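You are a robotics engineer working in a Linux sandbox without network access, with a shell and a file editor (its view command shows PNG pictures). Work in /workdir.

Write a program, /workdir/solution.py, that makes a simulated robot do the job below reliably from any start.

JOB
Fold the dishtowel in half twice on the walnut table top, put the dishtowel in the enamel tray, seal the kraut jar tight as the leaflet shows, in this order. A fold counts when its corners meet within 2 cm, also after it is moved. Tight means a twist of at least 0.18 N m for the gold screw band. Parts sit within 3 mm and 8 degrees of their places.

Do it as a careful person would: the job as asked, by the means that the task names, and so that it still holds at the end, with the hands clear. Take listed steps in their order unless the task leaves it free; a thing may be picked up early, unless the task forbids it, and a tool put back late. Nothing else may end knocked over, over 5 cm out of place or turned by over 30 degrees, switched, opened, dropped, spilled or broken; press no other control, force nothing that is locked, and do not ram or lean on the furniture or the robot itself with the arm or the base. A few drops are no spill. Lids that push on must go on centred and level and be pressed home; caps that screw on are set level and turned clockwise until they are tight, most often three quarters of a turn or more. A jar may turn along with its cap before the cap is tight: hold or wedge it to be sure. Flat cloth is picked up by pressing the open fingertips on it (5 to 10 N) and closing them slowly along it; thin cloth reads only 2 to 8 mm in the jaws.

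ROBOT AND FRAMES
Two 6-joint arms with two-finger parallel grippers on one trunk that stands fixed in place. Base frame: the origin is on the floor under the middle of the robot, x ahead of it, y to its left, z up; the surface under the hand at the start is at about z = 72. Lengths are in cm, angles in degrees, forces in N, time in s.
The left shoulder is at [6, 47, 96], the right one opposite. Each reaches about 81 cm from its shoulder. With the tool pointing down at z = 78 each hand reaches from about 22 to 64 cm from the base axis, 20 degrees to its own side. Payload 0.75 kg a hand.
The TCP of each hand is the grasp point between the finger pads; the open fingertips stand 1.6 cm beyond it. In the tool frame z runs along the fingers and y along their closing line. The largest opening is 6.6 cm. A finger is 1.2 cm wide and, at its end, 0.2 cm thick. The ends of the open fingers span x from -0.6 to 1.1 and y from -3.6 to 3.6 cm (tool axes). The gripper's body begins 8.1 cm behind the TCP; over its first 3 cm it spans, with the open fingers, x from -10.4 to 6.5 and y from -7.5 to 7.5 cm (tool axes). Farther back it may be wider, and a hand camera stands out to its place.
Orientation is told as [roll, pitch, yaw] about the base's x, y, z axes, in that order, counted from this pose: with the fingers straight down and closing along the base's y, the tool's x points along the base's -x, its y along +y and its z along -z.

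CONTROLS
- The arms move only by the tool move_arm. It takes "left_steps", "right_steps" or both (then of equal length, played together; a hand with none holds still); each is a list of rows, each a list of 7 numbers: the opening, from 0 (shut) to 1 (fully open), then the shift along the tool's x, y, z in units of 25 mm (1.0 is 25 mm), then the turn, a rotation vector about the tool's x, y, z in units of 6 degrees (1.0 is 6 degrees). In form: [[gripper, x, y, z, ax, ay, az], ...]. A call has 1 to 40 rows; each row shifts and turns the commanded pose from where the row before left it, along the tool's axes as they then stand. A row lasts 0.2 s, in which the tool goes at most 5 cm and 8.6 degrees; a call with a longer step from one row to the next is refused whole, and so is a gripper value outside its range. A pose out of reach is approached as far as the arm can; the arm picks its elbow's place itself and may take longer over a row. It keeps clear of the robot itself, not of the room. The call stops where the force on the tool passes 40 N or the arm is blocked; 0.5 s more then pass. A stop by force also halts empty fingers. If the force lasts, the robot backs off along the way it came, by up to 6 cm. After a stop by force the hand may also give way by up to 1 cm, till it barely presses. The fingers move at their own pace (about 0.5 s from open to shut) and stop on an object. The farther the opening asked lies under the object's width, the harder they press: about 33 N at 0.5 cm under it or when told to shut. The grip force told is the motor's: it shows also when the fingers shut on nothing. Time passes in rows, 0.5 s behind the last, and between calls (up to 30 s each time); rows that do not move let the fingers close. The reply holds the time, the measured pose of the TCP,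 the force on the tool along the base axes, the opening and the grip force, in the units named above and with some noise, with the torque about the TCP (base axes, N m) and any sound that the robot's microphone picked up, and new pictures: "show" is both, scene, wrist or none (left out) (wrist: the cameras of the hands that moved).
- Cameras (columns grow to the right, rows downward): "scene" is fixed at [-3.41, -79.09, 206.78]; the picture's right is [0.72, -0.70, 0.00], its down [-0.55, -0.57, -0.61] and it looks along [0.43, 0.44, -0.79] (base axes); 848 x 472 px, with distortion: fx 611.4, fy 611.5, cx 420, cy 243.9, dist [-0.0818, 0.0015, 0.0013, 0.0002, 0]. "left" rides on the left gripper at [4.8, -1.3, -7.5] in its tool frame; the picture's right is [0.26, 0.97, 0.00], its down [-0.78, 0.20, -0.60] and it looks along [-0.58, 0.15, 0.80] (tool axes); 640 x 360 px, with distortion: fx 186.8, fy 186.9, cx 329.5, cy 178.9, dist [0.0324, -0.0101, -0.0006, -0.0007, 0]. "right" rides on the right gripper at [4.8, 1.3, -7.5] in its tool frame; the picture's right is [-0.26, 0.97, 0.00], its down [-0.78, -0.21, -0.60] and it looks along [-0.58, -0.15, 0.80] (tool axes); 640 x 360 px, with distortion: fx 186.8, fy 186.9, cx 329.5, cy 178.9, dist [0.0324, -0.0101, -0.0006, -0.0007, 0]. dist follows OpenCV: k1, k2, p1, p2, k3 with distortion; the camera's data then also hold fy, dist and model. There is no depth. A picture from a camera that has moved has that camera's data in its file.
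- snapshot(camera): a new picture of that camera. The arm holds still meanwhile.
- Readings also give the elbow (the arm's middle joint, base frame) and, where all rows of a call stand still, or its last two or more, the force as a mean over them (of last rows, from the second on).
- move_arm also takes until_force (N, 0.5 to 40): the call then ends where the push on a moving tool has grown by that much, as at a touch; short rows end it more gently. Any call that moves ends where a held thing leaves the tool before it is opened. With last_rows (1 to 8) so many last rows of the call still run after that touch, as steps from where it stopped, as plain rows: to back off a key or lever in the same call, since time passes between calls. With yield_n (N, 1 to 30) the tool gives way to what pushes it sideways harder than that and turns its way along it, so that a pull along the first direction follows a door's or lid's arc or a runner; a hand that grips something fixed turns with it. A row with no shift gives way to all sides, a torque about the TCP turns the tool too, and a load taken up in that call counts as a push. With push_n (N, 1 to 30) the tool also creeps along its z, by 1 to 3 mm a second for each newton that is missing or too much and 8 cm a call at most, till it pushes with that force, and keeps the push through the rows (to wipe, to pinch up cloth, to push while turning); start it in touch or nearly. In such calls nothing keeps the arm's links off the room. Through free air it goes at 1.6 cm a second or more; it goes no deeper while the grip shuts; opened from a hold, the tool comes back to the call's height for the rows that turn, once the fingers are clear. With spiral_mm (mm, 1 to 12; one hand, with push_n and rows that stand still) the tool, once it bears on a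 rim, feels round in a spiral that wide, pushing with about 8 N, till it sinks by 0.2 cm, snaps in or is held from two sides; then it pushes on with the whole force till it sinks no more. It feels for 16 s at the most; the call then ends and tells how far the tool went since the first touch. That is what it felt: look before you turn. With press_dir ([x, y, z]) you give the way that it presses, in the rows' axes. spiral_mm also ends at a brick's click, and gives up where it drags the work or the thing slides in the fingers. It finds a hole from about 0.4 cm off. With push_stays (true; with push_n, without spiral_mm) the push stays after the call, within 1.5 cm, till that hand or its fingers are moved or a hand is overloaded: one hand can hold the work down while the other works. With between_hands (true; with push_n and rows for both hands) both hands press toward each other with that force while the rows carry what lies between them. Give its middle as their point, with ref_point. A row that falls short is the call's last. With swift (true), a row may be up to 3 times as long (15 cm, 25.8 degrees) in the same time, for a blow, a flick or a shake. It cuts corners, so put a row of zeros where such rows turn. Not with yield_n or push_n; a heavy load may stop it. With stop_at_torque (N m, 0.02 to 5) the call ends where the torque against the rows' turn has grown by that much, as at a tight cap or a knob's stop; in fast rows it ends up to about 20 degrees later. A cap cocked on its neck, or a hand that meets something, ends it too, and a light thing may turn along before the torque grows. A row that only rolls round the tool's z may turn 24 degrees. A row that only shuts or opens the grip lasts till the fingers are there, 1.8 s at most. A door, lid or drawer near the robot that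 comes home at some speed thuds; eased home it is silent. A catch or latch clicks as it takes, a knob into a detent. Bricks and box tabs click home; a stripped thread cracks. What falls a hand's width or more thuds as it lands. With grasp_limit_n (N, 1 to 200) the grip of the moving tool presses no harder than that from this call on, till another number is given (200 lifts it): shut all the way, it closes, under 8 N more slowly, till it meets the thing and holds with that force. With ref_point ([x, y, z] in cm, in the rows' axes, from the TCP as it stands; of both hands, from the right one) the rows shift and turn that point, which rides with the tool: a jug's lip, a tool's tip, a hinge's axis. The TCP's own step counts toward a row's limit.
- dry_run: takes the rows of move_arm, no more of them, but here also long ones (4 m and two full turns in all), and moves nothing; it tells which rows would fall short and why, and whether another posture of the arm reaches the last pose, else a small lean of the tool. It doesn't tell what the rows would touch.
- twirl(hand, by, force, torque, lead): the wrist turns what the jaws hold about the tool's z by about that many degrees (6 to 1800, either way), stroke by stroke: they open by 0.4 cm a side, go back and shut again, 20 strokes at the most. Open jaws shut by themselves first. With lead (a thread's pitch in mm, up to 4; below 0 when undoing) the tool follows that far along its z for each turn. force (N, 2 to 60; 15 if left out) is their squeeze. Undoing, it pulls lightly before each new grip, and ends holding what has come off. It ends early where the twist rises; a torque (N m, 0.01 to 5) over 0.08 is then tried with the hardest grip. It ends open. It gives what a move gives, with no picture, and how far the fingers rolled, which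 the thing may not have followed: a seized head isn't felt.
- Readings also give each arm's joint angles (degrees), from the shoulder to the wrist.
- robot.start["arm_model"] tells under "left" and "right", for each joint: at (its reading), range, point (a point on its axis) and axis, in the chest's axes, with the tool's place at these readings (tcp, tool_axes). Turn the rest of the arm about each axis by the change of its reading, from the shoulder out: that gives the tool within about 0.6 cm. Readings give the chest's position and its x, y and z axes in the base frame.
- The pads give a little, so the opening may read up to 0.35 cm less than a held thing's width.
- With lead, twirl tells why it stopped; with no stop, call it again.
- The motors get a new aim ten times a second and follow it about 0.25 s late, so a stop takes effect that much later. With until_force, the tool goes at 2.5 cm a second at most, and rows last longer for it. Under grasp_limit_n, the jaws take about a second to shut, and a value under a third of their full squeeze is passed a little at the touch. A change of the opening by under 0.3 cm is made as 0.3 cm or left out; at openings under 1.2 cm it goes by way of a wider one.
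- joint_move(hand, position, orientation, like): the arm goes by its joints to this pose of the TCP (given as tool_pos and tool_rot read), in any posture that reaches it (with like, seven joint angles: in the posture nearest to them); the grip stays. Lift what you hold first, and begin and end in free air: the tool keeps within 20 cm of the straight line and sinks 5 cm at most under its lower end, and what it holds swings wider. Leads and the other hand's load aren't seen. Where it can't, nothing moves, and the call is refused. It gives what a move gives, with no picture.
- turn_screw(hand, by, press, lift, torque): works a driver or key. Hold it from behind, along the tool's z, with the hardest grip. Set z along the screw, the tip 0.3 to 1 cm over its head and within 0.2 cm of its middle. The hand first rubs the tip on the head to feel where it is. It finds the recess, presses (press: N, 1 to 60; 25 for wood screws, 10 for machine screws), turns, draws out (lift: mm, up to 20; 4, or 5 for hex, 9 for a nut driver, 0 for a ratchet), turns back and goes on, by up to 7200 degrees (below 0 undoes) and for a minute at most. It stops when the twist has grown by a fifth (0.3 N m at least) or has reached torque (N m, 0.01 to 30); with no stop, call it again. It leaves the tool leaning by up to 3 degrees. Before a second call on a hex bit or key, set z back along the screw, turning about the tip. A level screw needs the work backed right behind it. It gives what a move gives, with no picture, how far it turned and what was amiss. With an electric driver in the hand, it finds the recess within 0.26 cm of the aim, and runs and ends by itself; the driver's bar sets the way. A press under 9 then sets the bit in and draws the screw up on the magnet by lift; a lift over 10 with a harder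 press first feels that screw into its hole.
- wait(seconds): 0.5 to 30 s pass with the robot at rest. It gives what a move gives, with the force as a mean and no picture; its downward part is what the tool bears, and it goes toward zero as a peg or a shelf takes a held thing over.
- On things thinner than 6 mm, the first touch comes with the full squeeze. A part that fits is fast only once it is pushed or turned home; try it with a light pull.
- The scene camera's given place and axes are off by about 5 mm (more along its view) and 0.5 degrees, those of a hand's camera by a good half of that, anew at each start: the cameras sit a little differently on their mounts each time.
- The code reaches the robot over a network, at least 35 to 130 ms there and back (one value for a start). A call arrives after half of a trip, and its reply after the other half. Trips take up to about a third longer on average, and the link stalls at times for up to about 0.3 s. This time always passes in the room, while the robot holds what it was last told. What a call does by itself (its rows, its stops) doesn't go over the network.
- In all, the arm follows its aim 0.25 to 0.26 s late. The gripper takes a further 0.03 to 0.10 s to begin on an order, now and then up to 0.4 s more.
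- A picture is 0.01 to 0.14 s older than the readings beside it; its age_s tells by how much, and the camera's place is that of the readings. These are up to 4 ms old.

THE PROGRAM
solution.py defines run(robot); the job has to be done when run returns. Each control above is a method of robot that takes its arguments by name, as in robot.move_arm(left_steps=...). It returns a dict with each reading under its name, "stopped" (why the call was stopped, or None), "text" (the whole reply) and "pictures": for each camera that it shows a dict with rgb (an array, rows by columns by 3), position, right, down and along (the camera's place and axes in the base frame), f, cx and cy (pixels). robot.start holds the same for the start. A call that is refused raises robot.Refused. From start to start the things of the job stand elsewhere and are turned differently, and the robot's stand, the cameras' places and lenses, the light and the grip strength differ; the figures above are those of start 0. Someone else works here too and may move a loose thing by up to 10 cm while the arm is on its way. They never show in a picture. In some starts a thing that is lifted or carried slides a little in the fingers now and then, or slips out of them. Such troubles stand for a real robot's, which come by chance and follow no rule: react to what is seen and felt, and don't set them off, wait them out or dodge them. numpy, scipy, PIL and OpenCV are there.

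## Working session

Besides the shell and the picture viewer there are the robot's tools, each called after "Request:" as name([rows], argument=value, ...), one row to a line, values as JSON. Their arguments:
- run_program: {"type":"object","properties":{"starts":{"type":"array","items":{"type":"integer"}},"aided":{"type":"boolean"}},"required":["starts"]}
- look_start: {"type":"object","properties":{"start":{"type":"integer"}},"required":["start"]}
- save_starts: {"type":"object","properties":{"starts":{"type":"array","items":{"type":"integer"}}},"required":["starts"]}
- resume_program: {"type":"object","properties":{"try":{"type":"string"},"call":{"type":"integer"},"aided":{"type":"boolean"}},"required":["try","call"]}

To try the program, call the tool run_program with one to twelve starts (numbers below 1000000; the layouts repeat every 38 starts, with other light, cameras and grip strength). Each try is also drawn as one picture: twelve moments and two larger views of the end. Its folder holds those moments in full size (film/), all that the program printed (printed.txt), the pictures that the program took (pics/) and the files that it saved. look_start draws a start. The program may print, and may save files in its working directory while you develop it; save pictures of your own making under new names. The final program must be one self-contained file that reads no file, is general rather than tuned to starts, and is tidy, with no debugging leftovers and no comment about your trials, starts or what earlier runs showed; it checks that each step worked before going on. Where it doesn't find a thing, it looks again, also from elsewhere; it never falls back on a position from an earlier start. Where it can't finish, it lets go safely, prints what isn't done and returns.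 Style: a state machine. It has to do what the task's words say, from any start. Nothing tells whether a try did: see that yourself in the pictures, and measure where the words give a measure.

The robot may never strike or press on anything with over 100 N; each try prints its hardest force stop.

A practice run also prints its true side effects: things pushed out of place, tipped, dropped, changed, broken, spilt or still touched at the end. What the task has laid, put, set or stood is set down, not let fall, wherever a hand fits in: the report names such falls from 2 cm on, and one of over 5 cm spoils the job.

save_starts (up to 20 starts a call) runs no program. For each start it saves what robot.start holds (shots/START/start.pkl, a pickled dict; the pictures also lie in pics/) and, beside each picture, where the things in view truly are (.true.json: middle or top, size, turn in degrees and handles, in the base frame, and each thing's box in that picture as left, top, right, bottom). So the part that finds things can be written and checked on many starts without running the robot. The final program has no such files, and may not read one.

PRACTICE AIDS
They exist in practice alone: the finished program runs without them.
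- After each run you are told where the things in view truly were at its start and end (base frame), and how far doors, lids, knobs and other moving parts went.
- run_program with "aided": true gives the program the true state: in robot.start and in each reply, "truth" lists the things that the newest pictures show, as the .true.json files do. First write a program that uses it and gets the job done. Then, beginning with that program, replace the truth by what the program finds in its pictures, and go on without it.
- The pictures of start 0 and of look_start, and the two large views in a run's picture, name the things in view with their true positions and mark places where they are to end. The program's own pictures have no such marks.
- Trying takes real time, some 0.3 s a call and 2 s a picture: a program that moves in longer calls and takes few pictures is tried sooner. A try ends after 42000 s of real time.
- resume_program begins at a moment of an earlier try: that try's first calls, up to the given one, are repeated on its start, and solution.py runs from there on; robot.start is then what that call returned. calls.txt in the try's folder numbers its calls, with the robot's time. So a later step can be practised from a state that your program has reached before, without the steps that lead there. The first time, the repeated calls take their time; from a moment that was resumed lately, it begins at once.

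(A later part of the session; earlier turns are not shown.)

```bash
cd /workdir; ls src dev; wc -l src/*; cat src/h_towel.py
```

```text
dev:
a3.py
acc.py
both.sh
cal
cl.py
cl2.py
cl3.py
cl4.py
cl5.py
cl6.py
cl7.py
cm.py
col.py
cw.py
data.py
dbg.py
dbg2.py
dist.py
e1.py
e2.py
e3.py
e4.py
e5.py
e6.py
ed.py
fing.py
fl.py
fm.py
fm2.py
fr.py
fr2.py
fr3.py
geo.py
harness.py
ins.py
ins2.py
j1.py
j2.py
k2.py
kin.py
kv.py
lay.py
lg.sh
loc0.py
m1.py
mock.py
mockc.py
mockd.py
mockj.py
mockt.py
mont.py
old_h_towel_032.py
old_h_towel_034.py
ortho.py
ortho2.py
ovl.py
p1.py
p2.py
pk.py
pl.py
pv.py
r1.py
recal.py
reg.py
ring.py
roll.py
sc.py
sfm.py
sl.py
slides.py
sm.sh
sol_036.py
src.py
t.py
t1.py
tcal.py
tcal2.py
tf.py
tf2.py
tf3.py
tl.py
vis0.py
x1.py
x10.py
x11.py
x12.py
x13.py
x2.py
x3.py
x4.py
x5.py
x6.py
x7.py
x8.py
x9.py
xlib.py
y1.py
z1.py
z2.py
z3.py

src:
a_base.py
b_view.py
c_rig.py
d_body.py
e_scene.py
f_hand.py
g_seal.py
h_towel.py
i_job.py
   314 src/a_base.py
   272 src/b_view.py
   111 src/c_rig.py
   212 src/d_body.py
   160 src/e_scene.py
   300 src/f_hand.py
   279 src/g_seal.py
   508 src/h_towel.py
   242 src/i_job.py
  2398 total


# ---------------------------------------------------------------- the towel

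LENGTH, WIDTH = 40.2, 29.8      # of the open towel
BREADTH = 14.5                  # of the strip that the first fold makes
PINCH = 5.0                     # from the ends of the first crease to the hands that hold it
TUCK = 5.0                      # how much cloth they gather there
DEPTH = 2.4                     # how far a finger reaches under an edge
INSET = 5.5                     # from the corners to where the strip's end is held
HEM = WIDTH / 2 - 4             # from the open towel's middle line to where it is pulled by
SCOOP = 2.6                     # how far a finger reaches under the second crease
TRAIL = 33.5                    # from the hand that drags the strip to its other end
SLIDE_ROLL, LAND_ROLL, SCOOP_ROLL = 46, 35, 42
ROUND_THE_CORNER = ((12.1, 2.2, 5), (11.7, 2, 30), (11.1, 1.8, 55), (10.3, 1.8, 75), (9.3, 1.8, 87))
LONGER, HIGH, OVER, BACK, SKEW_COST, LEAD, LIFT, ROLL2 = 1.0, 6, 3.0, 0.8, 0.6, 0, 0.4, 42


def level(v):
    return np.asarray(v, float) * (1, 1, 0)


def above(point, height):
    return at_height(point, TABLE + height)


def tip_way(point, heading, roll=0.0, tilt=0.0, opening=0.0):
    """The pose, and the opening, at which the lower fingertip is at a point."""
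    axes = tool_axes(heading, 0, roll) @ turn(-Y * tilt)
    tip = axes @ (0, -np.sign(roll) * opening / 2, FINGER) - UP * max(0.6 * axes[2, 0], -1.1 * axes[2, 0])
    return point - tip, axes, opening


def lower_tip(arm):
    """Where the lower fingertip of a hand is that is rolled over to its left."""
    position, axes = arm.pose
    return position + axes @ (0, -arm.width / 2, FINGER)


def eased(arm, way):
    """A pose turned about its fingertips as little as brings it within reach."""
    tip = way[0] + FINGER * way[1][:, 2]
    for lean in range(0, 31, 3):
        axes = turn(np.cross(unit(level(tip - arm.shoulder)), UP) * lean) @ way[1]
        if arm.stretch(tip - FINGER * axes[:, 2], axes) > 3.2:
            break
    return tip - FINGER * axes[:, 2], axes, *way[2:]


def pressing(way, force):
    return *way, -UP * force


def edge_points(views, start, end, reach, height):
    """Points of the towel's outline near a stretch that has the towel on its left."""
    steps = np.arange(-reach - 0.6, reach + 0.6, 0.1)
    points = np.linspace(above(start, height), above(end, height), 30)[:, None] + steps[:, None] * unit(np.cross(end - start, UP))
    towel, seen = from_above(views, points, "towel")
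    signs = (2 * towel - 1) * (seen > 0.02)
    last = np.clip(np.cumsum(signs, 1).argmax(1), 5, len(steps) - 7)
    around = np.take_along_axis(signs, last[:, None] + np.arange(-5, 7), 1)
    return level(points[np.arange(len(points)), last][(around[:, :6].mean(1) > 0.4) & (around[:, 6:].mean(1) < -0.4)])


def towel_edge(views, start, end, reach=3.0, height=0.2):
    """Point and direction of the straight line that most of those points lie on."""
    points = edge_points(views, start, end, reach, height)
    if len(points) < 7:
        raise Trouble("an edge of the towel is not where it should be")
    a, b = points[np.array(np.triu_indices(len(points), 3))]
    misses = np.abs(np.sum((points - a[:, None]) * unit(np.cross(b - a, UP))[:, None], -1))
    points = points[misses[np.minimum(misses, 0.4).sum(1).argmin()] < 0.4]
    along = np.linalg.svd(points - points.mean(0))[2][0]
    return points.mean(0), unit(along) * np.sign(along @ (end - start))


def crossing(first, second):
    return first[0] + first[1] * np.cross(second[0] - first[0], second[1])[2] / np.cross(first[1], second[1])[2]


class Patch:
    """A rectangle on the table. Its length runs along its heading; the towel's open edge is on its left."""

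    def __init__(self, middle, heading, length, breadth):
        self.middle, self.heading, self.length, self.breadth = level(middle), heading, length, breadth
        self.along, self.across = toward(heading), toward(heading + 90)

    def at(self, along, across=0.0):
        return self.middle + along * self.along + across * self.across

    def corners(self):
        return [self.at(a * self.length / 2, b * self.breadth / 2) for a, b in ((-1, -1), (1, -1), (1, 1), (-1, 1))]

    def points(self):
        spread = grid((-0.5, -0.5), (0.51, 0.51), 1 / 12, 0).reshape(-1, 3) * (self.length, self.breadth, 0)
        return above(self.middle, 0.7) + spread @ turn(UP * self.heading).T

    def sides(self):
        corners = self.corners()
        return [(0.92 * a + 0.08 * b, 0.08 * a + 0.92 * b) for a, b in zip(corners, np.roll(corners, -1, 0))]

    def fitted(self, views, heights):
        """The rectangle nearest to the towel's outline, whose sides lie at these heights."""
        edges = [towel_edge(views, *side, 3, height) for side, height in zip(self.sides(), heights)]
        a, b, c, d = (crossing(edges[k - 1], edges[k]) for k in range(4))
        along = unit(b - a + c - d)
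        return Patch((a + b + c + d) / 4, bearing(along), norm(b - a + c - d) / 2, np.cross(along, d - a + c - b)[2] / 2)

    def placed(self, views):
        """The same rectangle, shifted and turned onto the towel's outline."""
        patch, sides = self, [edge_points(views, *side, 3, 0.2) for side in self.sides()]
        points, side = np.vstack(sides), np.repeat(range(4), [len(side) for side in sides])
        lengthwise, sign = side % 2 == 0, np.array([-1, 1, 1, -1])[side]
        for scale in (3, 2, 1, 0.6, 0.4, 0.4):
            along, across = (points - patch.middle) @ patch.along, (points - patch.middle) @ patch.across
            misses = np.where(lengthwise, across - sign * self.breadth / 2, along - sign * self.length / 2)
            rows = np.c_[~lengthwise, lengthwise, lengthwise * np.radians(along)]
            weighted = rows.T / (1 + (misses / scale) ** 2)
            change = np.linalg.solve(weighted @ rows + 0.01 * np.eye(3), weighted @ misses)
            patch = Patch(patch.at(*change[:2]), patch.heading + change[2], self.length, self.breadth)
        if np.bincount(side[np.abs(misses) < 0.8], minlength=4).min() < 5:
            raise Trouble("the towel is not where it was")
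        return patch


class Folder:
    """Folds the towel twice and lays it in the tray.

    Both hands pinch up the towel's middle line and lay the doubled sheet down as a strip. The right
    hand slides a finger round to the strip's end and turns that end over onto the other. It then
    takes the packet by the second crease and draws it over the tray's rim.
    """

    def __init__(self, handler):
        self.handler, self.rig, self.scene = handler, handler.rig, handler.scene
        self.left, self.right = self.rig.arms
        self.patch = None                           # the towel, strip or packet, as it lies
        self.near = self.strip = self.laid = None   # where the towel, the strip and the packet are to lie
        self.tipped = {}                            # the tilts of the hands on the first crease
        self.inset = INSET

    def clearance(self, patch, overhang=1.5):
        """How far a patch is from the nearest thing, or from hanging over the table's edge."""
        points = patch.points()
        self.scene.forget_hand()
        return min(self.scene.gaps(points).min(), points[:, 0].min() - self.scene.near_edge + overhang)

    def fits(self, arm, way):
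        return arm.stretch(*way[:2]) > 3 and self.scene.room(way[:2], way[2]) >= 0 and arm.reaches(*way[:2])

    def rolled_way(self, point, heading, roll, opening=0.0):
        """As tip_way for the right hand, with as much of the roll as its reach and the tray allow."""
        ways = [tip_way(point, heading, roll * share, 0, opening) for share in np.linspace(1, 0.05, 20)]
        body = hand_points(round(opening, 1))[0]
        body = body[body[:, 2] < -1]
        for way in ways:
            if self.right.stretch(*way[:2]) > 4.2 and self.scene.boxes["tray"].distance(body @ way[1].T + way[0]).min() > 0.4:
                return way
        return eased(self.right, ways[-1])

    def least_tilt(self, arm, point, heading, opening):
        """How far a hand has to be tipped, for reach and room, with both fingertips at a point; or None."""
        for tilt in (*range(0, 44, 3), -4, -8):
            way = tip_way(above(point, 0.3), heading, 0, tilt, opening)
            if arm.stretch(*way[:2]) > 3.6 and self.fits(arm, way):
                return tilt
        return None

    def look_down(self, arm, spot, distance=24, steep=10, heading=None):
        return self.handler.look_at(arm, above(spot, 0), distance, steep, bearing(spot - arm.shoulder) if heading is None else heading)

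    def find(self, views):
        middle, axes, contrast = find_rectangle(views, "towel", (WIDTH, LENGTH), TABLE, ((14, -50), (82, 45)))
        if contrast < 0.5:
            raise Trouble("the towel is not to be seen lying open")
        self.patch = Patch(middle, bearing(axes[:, 1]), LENGTH, WIDTH).placed(views).placed(views)

    def leans_on(self, body, views):
        """Whether the towel is drawn back from a body that stands within its outline, so that it rests against it."""
        towel, points = self.patch, grid(body.middle - 3.5, body.middle + 3.5, 0.25, TABLE + 0.1).reshape(-1, 3)
        within = np.abs((points - towel.middle) @ np.c_[towel.along, towel.across]) < (LENGTH / 2 - 0.8, WIDTH / 2 - 0.8)
        points, bare = points[within.all(1) & (body.distance(points) > 0.5)], 0
        for view in views * bool(len(points)):
            likeness, seen = from_above([view], points, "towel")
            hidden = body.hides(points, view.eye) | body.moved(UP * 0.4).hides(points, view.eye)
            bare += np.count_nonzero((likeness < 0.15) & (seen > 0.02) & ~hidden)
        return bare > 15

    # Planning the folds

    def holds(self, patch, offset=0.0):
        """For each hand its point on a line along the patch, and its heading."""
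        return {arm: (patch.at(side * (LENGTH / 2 - PINCH), offset), patch.heading - 90 - 90 * side)
                for arm, side in ((self.left, 1), (self.right, -1))}

    def tilts(self, patch, offset=0.0, opening=TUCK):
        """How each hand has to be tipped to stand on a line along the patch; or None."""
        self.scene.forget_hand()
        tilts = {arm: self.least_tilt(arm, *hold, opening) for arm, hold in self.holds(patch, offset).items()}
        return None if None in tilts.values() else tilts

    def pinch_place(self):
        """Where the towel is best pulled to, for both hands to stand upright on its middle line; or None."""
        start, options = self.patch, []
        for back, aside in itertools.product(range(0, 15, 2), range(-6, 7, 2)):
            goal, way = (Patch(start.middle + share * np.array([-back, aside, 0]), start.heading, LENGTH, WIDTH) for share in (1, 0.5))
            if abs(aside) <= back and (not back or (self.clearance(goal, 3) > 0.3 and self.clearance(way, 3) > 0)):
                if (tilts := self.tilts(goal)) and (not back or (self.tilts(start, HEM, 3) and self.tilts(goal, HEM, 3))):
                    options.append((max(map(abs, tilts.values())) + 3 * bool(back) + 0.2 * (back + abs(aside)), goal))
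                    if options[0][0] == 0:
                        break
        return min(options, key=lambda option: option[0], default=(0, None))[1]

    def landing_roll(self, end, heading):
        """How far the right hand can roll over where it lays one end of the strip on the other."""
        ways = {roll: tip_way(above(end - DEPTH * toward(heading), 1.0), heading - 90, -roll) for roll in range(LAND_ROLL, 0, -3)}
        return next((roll for roll, way in ways.items() if self.right.stretch(*way[:2]) > 4.2), -20)

    def second_place(self, strip):
        """Cost and place for the strip's left end during the second fold: near the right hand, off the tray."""
        options = []
        for drag in range(2, 26, 2):
            end = strip.at(LENGTH / 2 - drag)
            gap = self.scene.boxes["tray"].distance(Patch(end - 20 * strip.along, strip.heading, 1, BREADTH).points()).min()
            if gap < 1:
                break
            options.append((LAND_ROLL - self.landing_roll(end, strip.heading) + 6 * (gap < 6) + 0.1 * drag, end))
        return min(options, key=lambda option: option[0], default=(99, None))

    def strip_place(self, towel):
        """Where the first fold is best laid; or None."""
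        options = []
        for x, y, heading in itertools.product(np.arange(31, 50, 1.5), np.arange(-7, 7.1, 1), (82, 90, 98)):
            strip = Patch((x, towel.middle[1] + y, 0), heading, LENGTH + 1.4, BREADTH + 1)
            if (gap := self.clearance(strip)) > 0.4:
                cost = 8 * max(2.5 - gap, 0) + 0.4 * abs(x - 35.5) + 0.5 * abs(y) + 0.2 * abs(heading - 90)
                options.append((cost + self.second_place(strip)[0], Patch(strip.middle, heading, LENGTH, BREADTH)))
        for _, strip in sorted(options, key=lambda option: option[0]):
            ends = [tip_way(above(strip.at(1.8 - LENGTH / 2, BREADTH / 2 - inset), 0.4), strip.heading - 90, 33, 0, opening)
                    for inset, opening in ((INSET, 0), (INSET, JAWS), (BREADTH - 5, JAWS))]
            if all(self.fits(self.right, way) for way in ends):
                return strip
        return None

    def plan(self):
        """Choose the places for the first fold. Returns whether there is room for it."""
        self.near = self.pinch_place()
        self.strip = self.near and self.strip_place(self.near)
        if self.strip: log('plan', (self.near.middle - self.patch.middle)[:2], list(self.tilts(self.near).values()), self.strip.middle[:2], self.strip.heading, round(self.clearance(self.strip), 1), round(self.second_place(self.strip)[0])) #DEV
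        return bool(self.strip)

    # The first fold

    def draw_near(self):
        """Pull the towel by its near edge to where it is to be pinched."""
< truncated lines 379-400 >
..., still=1)
        rig.settle(rig.arms, 0.2, 2)
        empty = rig.arms
        for force in (13, 18, 22):
            rig.move({arm: [way(arm, 0.2), pressing(way(arm, 0.2), force)] for arm in empty}, speed=5, free=False, still=1, may_stop=True)
            rig.grip(empty, *np.linspace(TUCK, 0, 5)[1:], 0, grasp_limit_n=200)
            if rig.stopped:
                rig.grip(empty, 0, 0)
            rig.move({arm: [way(arm, 0.2, 0), way(arm, 1.4, 0)] for arm in empty}, speed=6, free=False, still=1, may_stop=True)
            empty = [arm for arm in rig.arms if arm.width < 0.1]
            if not empty:
                return
            rig.grip(empty, TUCK, TUCK)
        raise Trouble("the towel does not come up in the fingers")

    def crease_ways(self, middle, heading, height, roll=0.0):
        """For both hands the pose that holds the first crease over a line."""
        line = Patch(middle, heading, 0, 0)
        return {arm: eased(arm, tip_way(above(point + 0.35 * unit(point - line.middle), height), facing,
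                                        roll * np.sign(arm.shoulder[1]), self.tipped[arm]))
                for arm, (point, facing) in self.holds(line).items()}

    def move_both(self, stages, **options):
        self.rig.move({arm: [stage[arm] for stage in stages] for arm in self.rig.arms}, free=False, **options)
        if min(arm.width for arm in self.rig.arms) < 0.1:
            raise Trouble("the towel has slipped out")

    def lay_strip(self):
        """Lift the pinched line till the sheet hangs doubled, and lay the sheet down away from the robot."""
        start, strip, hang = self.patch, self.strip, WIDTH / 2 - 2
        way, turning = strip.at(0, BREADTH / 2 + 3.6) - start.middle, strip.heading - start.heading
        self.move_both([self.crease_ways(start.middle, start.heading, height) for height in (4, hang / 2, hang + 2)], speed=9)
        self.move_both([self.crease_ways(start.middle + way * share, start.heading + turning * share, hang + height, -10 * share)
                        for share, height in ((0.2, 4), (0.7, 4), (1, 2))], speed=10, still=3)
        self.move_both([self.crease_ways(strip.at(0, BREADTH / 2 - inset), strip.heading, height, roll) for inset, height, roll
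                        in ((-3.6, hang + 1.2, -10), (-0.6, hang - 1.8, -10), (3.4, hang - 4.5, 0), (11.3, 3, 0), (13.3, 0.8, 0))], speed=8)
        self.patch = strip
        note(self, 'laid') #DEV

    # The second fold

    def under_way(self, inset, depth, swung, opening=JAWS, height=0.4):
        """The right hand with a finger under the strip, this far from its open edge and from its right end."""
        point = self.patch.at(depth - LENGTH / 2, BREADTH / 2 - inset)
        return self.rolled_way(above(point, height), self.patch.heading - swung, SLIDE_ROLL, opening)

    def corner_inset(self):
        """How far the strip's corner is to the side of the lower fingertip."""
        view, offsets = self.rig.look(self.right), grid((-6, 0), (6, 10), 0.1, 0)
        towel, seen = from_above([view], above(lower_tip(self.right), 1.5) + offsets @ turn(UP * self.patch.heading).T, "towel")
        cloth = offsets[ndimage.binary_opening((towel > 0.5) & (seen > 0.02), iterations=3)]
        if len(cloth) < 400:
            raise Trouble("the strip's end is not at the fingers")
        log('corner', cloth[np.argmax(cloth @ (-0.8, 1, 0))][:2]) #DEV
        return cloth[np.argmax(cloth @ (-0.8, 1, 0)), 1]

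    def get_under(self):
        """Open the right hand on the first crease so that one finger stays under it."""
        self.rig.move({self.right: [self.under_way(13.3, PINCH - 0.35, 0, 0)]}, speed=8, free=False)
        self.rig.move({self.right: [self.under_way(13.3, PINCH - 0.35, 0)]}, speed=3, free=False, still=2, may_stop=True)
        log('roll', round(angle(self.right.goal[1][:, 2], -UP))) #DEV

    def get_under_again(self):
        self.handler.travel(self.right, self.under_way(17, PINCH, 0, height=3)[:2], JAWS)
        self.rig.move({self.right: [self.under_way(inset, PINCH, 0, height=0.3) for inset in (17, 13)]}, speed=4, free=False, may_stop=True)

    def take_end(self):
        """Work the finger that is under the crease round to the strip's end, and grip there."""
        rig, left, right, inset = self.rig, self.left, self.right, INSET
        rig.move({right: [self.under_way(*ROUND_THE_CORNER[0])]}, speed=5, free=False)
        rig.move({right: [self.under_way(*step) for step in ROUND_THE_CORNER[1:]]}, speed=7, free=False)
        rig.move({right: [self.under_way(inset + 1, 1.8, 90), self.under_way(inset, DEPTH, 90)]}, speed=5, free=False)
        while (seen := self.corner_inset()) > 5.4 and inset > 1.5:
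            inset -= seen - 4.5
            rig.move({right: [self.under_way(inset, DEPTH, 90)]}, speed=4, free=False, still=1)
        corner = lower_tip(right) + self.patch.across * (seen - 0.2)
        note(self, 'slid') #DEV
        rig.move({right: [self.under_way(inset, DEPTH, 90, JAWS * share) for share in (0.66, 0.33, 0)]},
                 speed=3, free=False, still=3, may_stop=True)
        if rig.stopped:
            rig.grip([right], 0, 0)
        if right.width < 0.15:
            raise Trouble("the strip's end is not in the fingers")
        self.inset = (corner - lower_tip(right)) @ self.patch.across
        rig.grip([left], 1.5, 3)
        rig.move({left: [raised(left.goal, 1.5), eased(left, raised(left.goal, 4)), eased(left, (*raised(left.goal, 8), JAWS))]}, speed=10)
        note(self, 'gripped') #DEV

    def left_end(self, end):
        """The corner at the strip's left end, as the left hand's camera finds it near a point."""
        along, across = self.patch.along, self.patch.across
        corner = end + across * BREADTH / 2
        for distance, steep in ((22, 30), (28, 15)):
            views = [self.look_down(self.left, end - 2 * along + 3 * across, distance, steep, -70)]
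            with contextlib.suppress(Trouble):
                return crossing(towel_edge(views, corner - 1.5 * along, corner - 13 * along, 4),
                                towel_edge(views, corner - 12 * across, corner - 1.5 * across, 5))
        raise Trouble("the strip's left end is not to be seen")

    def turn_over(self):
        """Drag the strip toward the right hand, then lay the held end on the other."""
        rig, arm, strip = self.rig, self.right, self.patch
        start, end = level(arm.goal[0] + FINGER * arm.goal[1][:, 2]), self.second_place(strip)[1]
        far = start + strip.along * ((end - start) @ strip.along - TRAIL)
        rig.move({arm: [tip_way(above(point, height), strip.heading - 90, roll) for point, height, roll
                        in ((start + 2 * strip.along, 6, 30), ((start + far) / 2 + 2 * strip.along, 12, 28), (far, 15, 25))]}, speed=10)
        corner = self.left_end(end)
        note(self, 'dragged'); true_left(self, corner, strip.heading) #DEV
        self.handler.park(self.left)
        target = corner - (0.65 - LONGER + DEPTH) * strip.along - (self.inset + 0.4) * strip.across
        heading = bearing(target - far)
        along, flap = toward(heading), LENGTH / 2 - DEPTH - 1
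        log('landing', target, heading, self.landing_roll(target + DEPTH * along, heading)) #DEV

        def way(share):
            point = above(target - along * flap * (1 - share), 1.0 + (flap - 0.6) * (1 - share ** 1.2) ** (1 / 1.2))
            return self.rolled_way(point, heading - 90, -min(LAND_ROLL, 75 * share))

        rig.move({arm: [tip_way(above(target - along * (flap + 7), flap + 0.8), heading - 90, 15)] + [way(share) for share in (0, 0.15, 0.3, 0.45)]},
                 speed=9)
        rig.move({arm: [way(share) for share in (0.6, 0.75, 0.87, 0.95, 1)]}, speed=7, free=False, still=1)
        note(self, 'landed', rig.look(arm)) #DEV
        if arm.width < 0.1:
            raise Trouble("the strip's end has slipped out")
        rig.move({arm: [self.rolled_way(above(target + along * out, height), heading - 90, -LAND_ROLL * share, opening)
                        for out, height, share, opening in ((0, 1, 1, 1.2), (0, 1, 1, 2.5), (DEPTH + 0.7, 1.2, 1, 2.5), (DEPTH + 1, 7, 0.5, JAWS))]},
                 speed=5, free=False)
        self.patch = Patch(corner - 10 * along - toward(heading + 90) * BREADTH / 2, heading, LENGTH / 2, BREADTH)

    def find_packet(self, floor=0.0):
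        """Measure the packet, near where it should be."""
        packet, views = self.patch, []
        for distance, spin in ((22, 0), (28, 45)):
            views.append(self.look_down(self.right, packet.at(-3, 2), distance, 10, bearing(packet.middle - self.right.shoulder) + spin))
            note(self, 'packet') #DEV
            if spin:
                middle, axes, _ = find_rectangle(views, "towel", (LENGTH / 2, BREADTH), TABLE + 0.6, (packet.middle - 30, packet.middle + 30))
                packet = Patch(middle, packet.heading + wrap(bearing(axes[:, 0]) - packet.heading, 180), LENGTH / 2, BREADTH)
            with contextlib.suppress(Trouble):
                self.patch = packet.fitted(views, np.add((1, 0.3, 0.3, 1.2), floor))
                note(self, 'fitted') #DEV
                return self.patch
        raise Trouble("the folded towel is not to be seen")

    # Into the tray

    def scoop_way(self, packet, depth, height=0.3, opening=6.0, roll=SCOOP_ROLL):
        """The right hand with a finger this far under the second crease."""
        return self.rolled_way(above(packet.at(depth - packet.length / 2), height), packet.heading - 90, roll, opening)

    def shove_tilt(self, packet):
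        return self.least_tilt(self.right, packet.at(-2), packet.heading - 90, 5.0)

    def tray_way(self, along, height, roll, opening=0.0, skew=0.0):
        """The right hand on the line of the packet's place in the tray, counted from where it lays the crease."""
        point = self.laid.at(SCOOP - self.laid.length / 2 + along)
        return self.rolled_way(above(point, height), self.laid.heading + skew - 90, roll, opening)

    def plan_entry(self):
        """A place beside the tray from which the packet can be drawn in, and its place in the tray."""
        tray, packet, options = self.scene.boxes["tray"], self.patch, []
        side, trail = bearing(tray.axes[:, 1] * np.sign(tray.axes[1, 1])), packet.length / 2 - SCOOP
        self.scene.forget_hand()
        for (swung, aside), skew in itertools.product(((0, 0), (0, 1.5), (0, 3), (70, 0), (80, 0), (90, 0)), range(0, 51, 10)):
            laid = Patch(tray.middle + aside * toward(side + 90) + 2 * bool(swung) * toward(side + swung), side + swung, packet.length, BREADTH)
            heading = laid.heading + skew * np.sign(90 - laid.heading)
            for away in range(26, 38):
                stage = Patch(laid.at(away - trail) + trail * toward(heading), heading, packet.length, packet.breadth)
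                start = tip_way(above(stage.at(-2.8 - stage.length / 2), 0.3), heading - 90, SCOOP_ROLL - 6, 0, 6.0)
                if (gap := self.clearance(stage, 2)) > 0.5 and self.scene.room(start[:2], 6.0) >= 0:
                    cost = norm(stage.middle - packet.middle) + 0.2 * abs(heading - packet.heading) + SKEW_COST * skew
                    options.append((cost + 3 * max(3 - gap, 0) + (aside - 1.5) ** 2 / 2, stage, laid))
                    break
        for least_roll, (_, stage, laid) in itertools.product((33, 0), sorted(options, key=lambda option: option[0])):
            way = self.scoop_way(stage, SCOOP)
            if angle(way[1][:, 1], -UP) > 90 + least_roll and self.fits(self.right, way) and self.shove_tilt(stage) in range(-8, 30):
                return stage, laid
        raise Trouble("there is no room for the packet beside the tray")

    def shove(self, goal):
        """Press on the packet and slide it to another place."""
        rig, arm, packet = self.rig, self.right, self.patch
        tilt = max(self.shove_tilt(patch) or 0 for patch in (packet, goal))
        first, last = ([eased(arm, tip_way(above(patch.at(-2), height), patch.heading - 90, 0, tilt, 5.0)) for height in (7, 0.5)]
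                       for patch in (packet, goal))
        log('shove', (goal.middle - packet.middle)[:2].round(), round(goal.heading - packet.heading), tilt) #DEV
        self.handler.travel(arm, first[0][:2], 5.0)
        rig.move({arm: [first[1], pressing(first[1], 7), pressing(last[1], 7), last[1], last[0]]}, speed=6, free=False)
        self.patch = goal

    def bring_beside_tray(self):
        stage, self.laid = self.plan_entry()
        for _ in range(3):
            if norm(stage.middle - self.patch.middle) + 0.2 * abs(stage.heading - self.patch.heading) < 2:
                break
            self.shove(stage)
            self.find_packet()

    def scoop(self):
        rig, arm, packet = self.rig, self.right, self.patch
        self.handler.travel(arm, self.scoop_way(packet, -1.8, 3)[:2], 6.0)
        rig.move({arm: [self.scoop_way(packet, -1.8)]}, speed=4, still=1)
        rig.settle([arm], 0.1, 3)
        rig.move({arm: [self.scoop_way(packet, SCOOP - LEAD)]}, speed=4, free=False, still=1, may_stop=True)
        rig.move({arm: [self.scoop_way(packet, SCOOP - LEAD * min(opening / 2.4, 1), LIFT, opening, ROLL2) for opening in (4.8, 3.6, 2.4, 1.2, 0)]},
                 speed=2, free=False, still=3, may_stop=True)
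        if rig.stopped:
            rig.grip([arm], 0, 0)
        note(self, 'taken', rig.look(arm)) #DEV
        if arm.width < 0.2:
            raise Trouble("the packet is not in the fingers")

    def drag_in(self):
        """Draw the packet by its crease over the tray's rim until its corners are down, and let go."""
        rig, arm, packet, laid = self.rig, self.right, self.patch, self.laid
        away, skew = (packet.at(-packet.length / 2) - laid.at(-laid.length / 2)) @ laid.along, packet.heading - laid.heading
        log('tray', round(laid.heading), round(away), round(skew), round(angle(arm.goal[1][:, 2], -UP))) #DEV
        rig.move({arm: [self.scoop_way(packet, SCOOP, 3, 0)]
                  + [self.tray_way(along, HIGH, 35, 0, skew * np.exp((along - away) / 10)) for along in np.linspace(away - 2, 8.4, 4)]},
                 speed=6, free=False)
        note(self, 'hanging') #DEV
        rig.move({arm: [self.tray_way(*step) for step in ((0, 4.5, 30), (-OVER, 4.2, 25))]}, speed=6, free=False)
        note(self, 'over') #DEV
        rig.move({arm: [self.tray_way(*step) for step in ((-BACK - 0.7, 3, 18), (-BACK, 1.8, 12))]}, speed=5, free=False, still=1)
        self.patch = laid
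        rig.move({arm: [self.tray_way(*step) for step in
                        ((-BACK, 1.8, 12, 1.5), (-BACK, 1.8, 12, 3.5), (-BACK - 1.3, 3.5, 25, 3.5), (-BACK - 3, 5, 25, 3.5), (-BACK - 3, 9, 10, JAWS))]},
                 speed=6, free=False)

    def in_tray(self):
        tray = self.scene.boxes["tray"]
        return bool(np.all(np.abs((self.patch.points() - tray.middle) @ tray.axes)[:, :2] < tray.half[:2] + 2.5))
```

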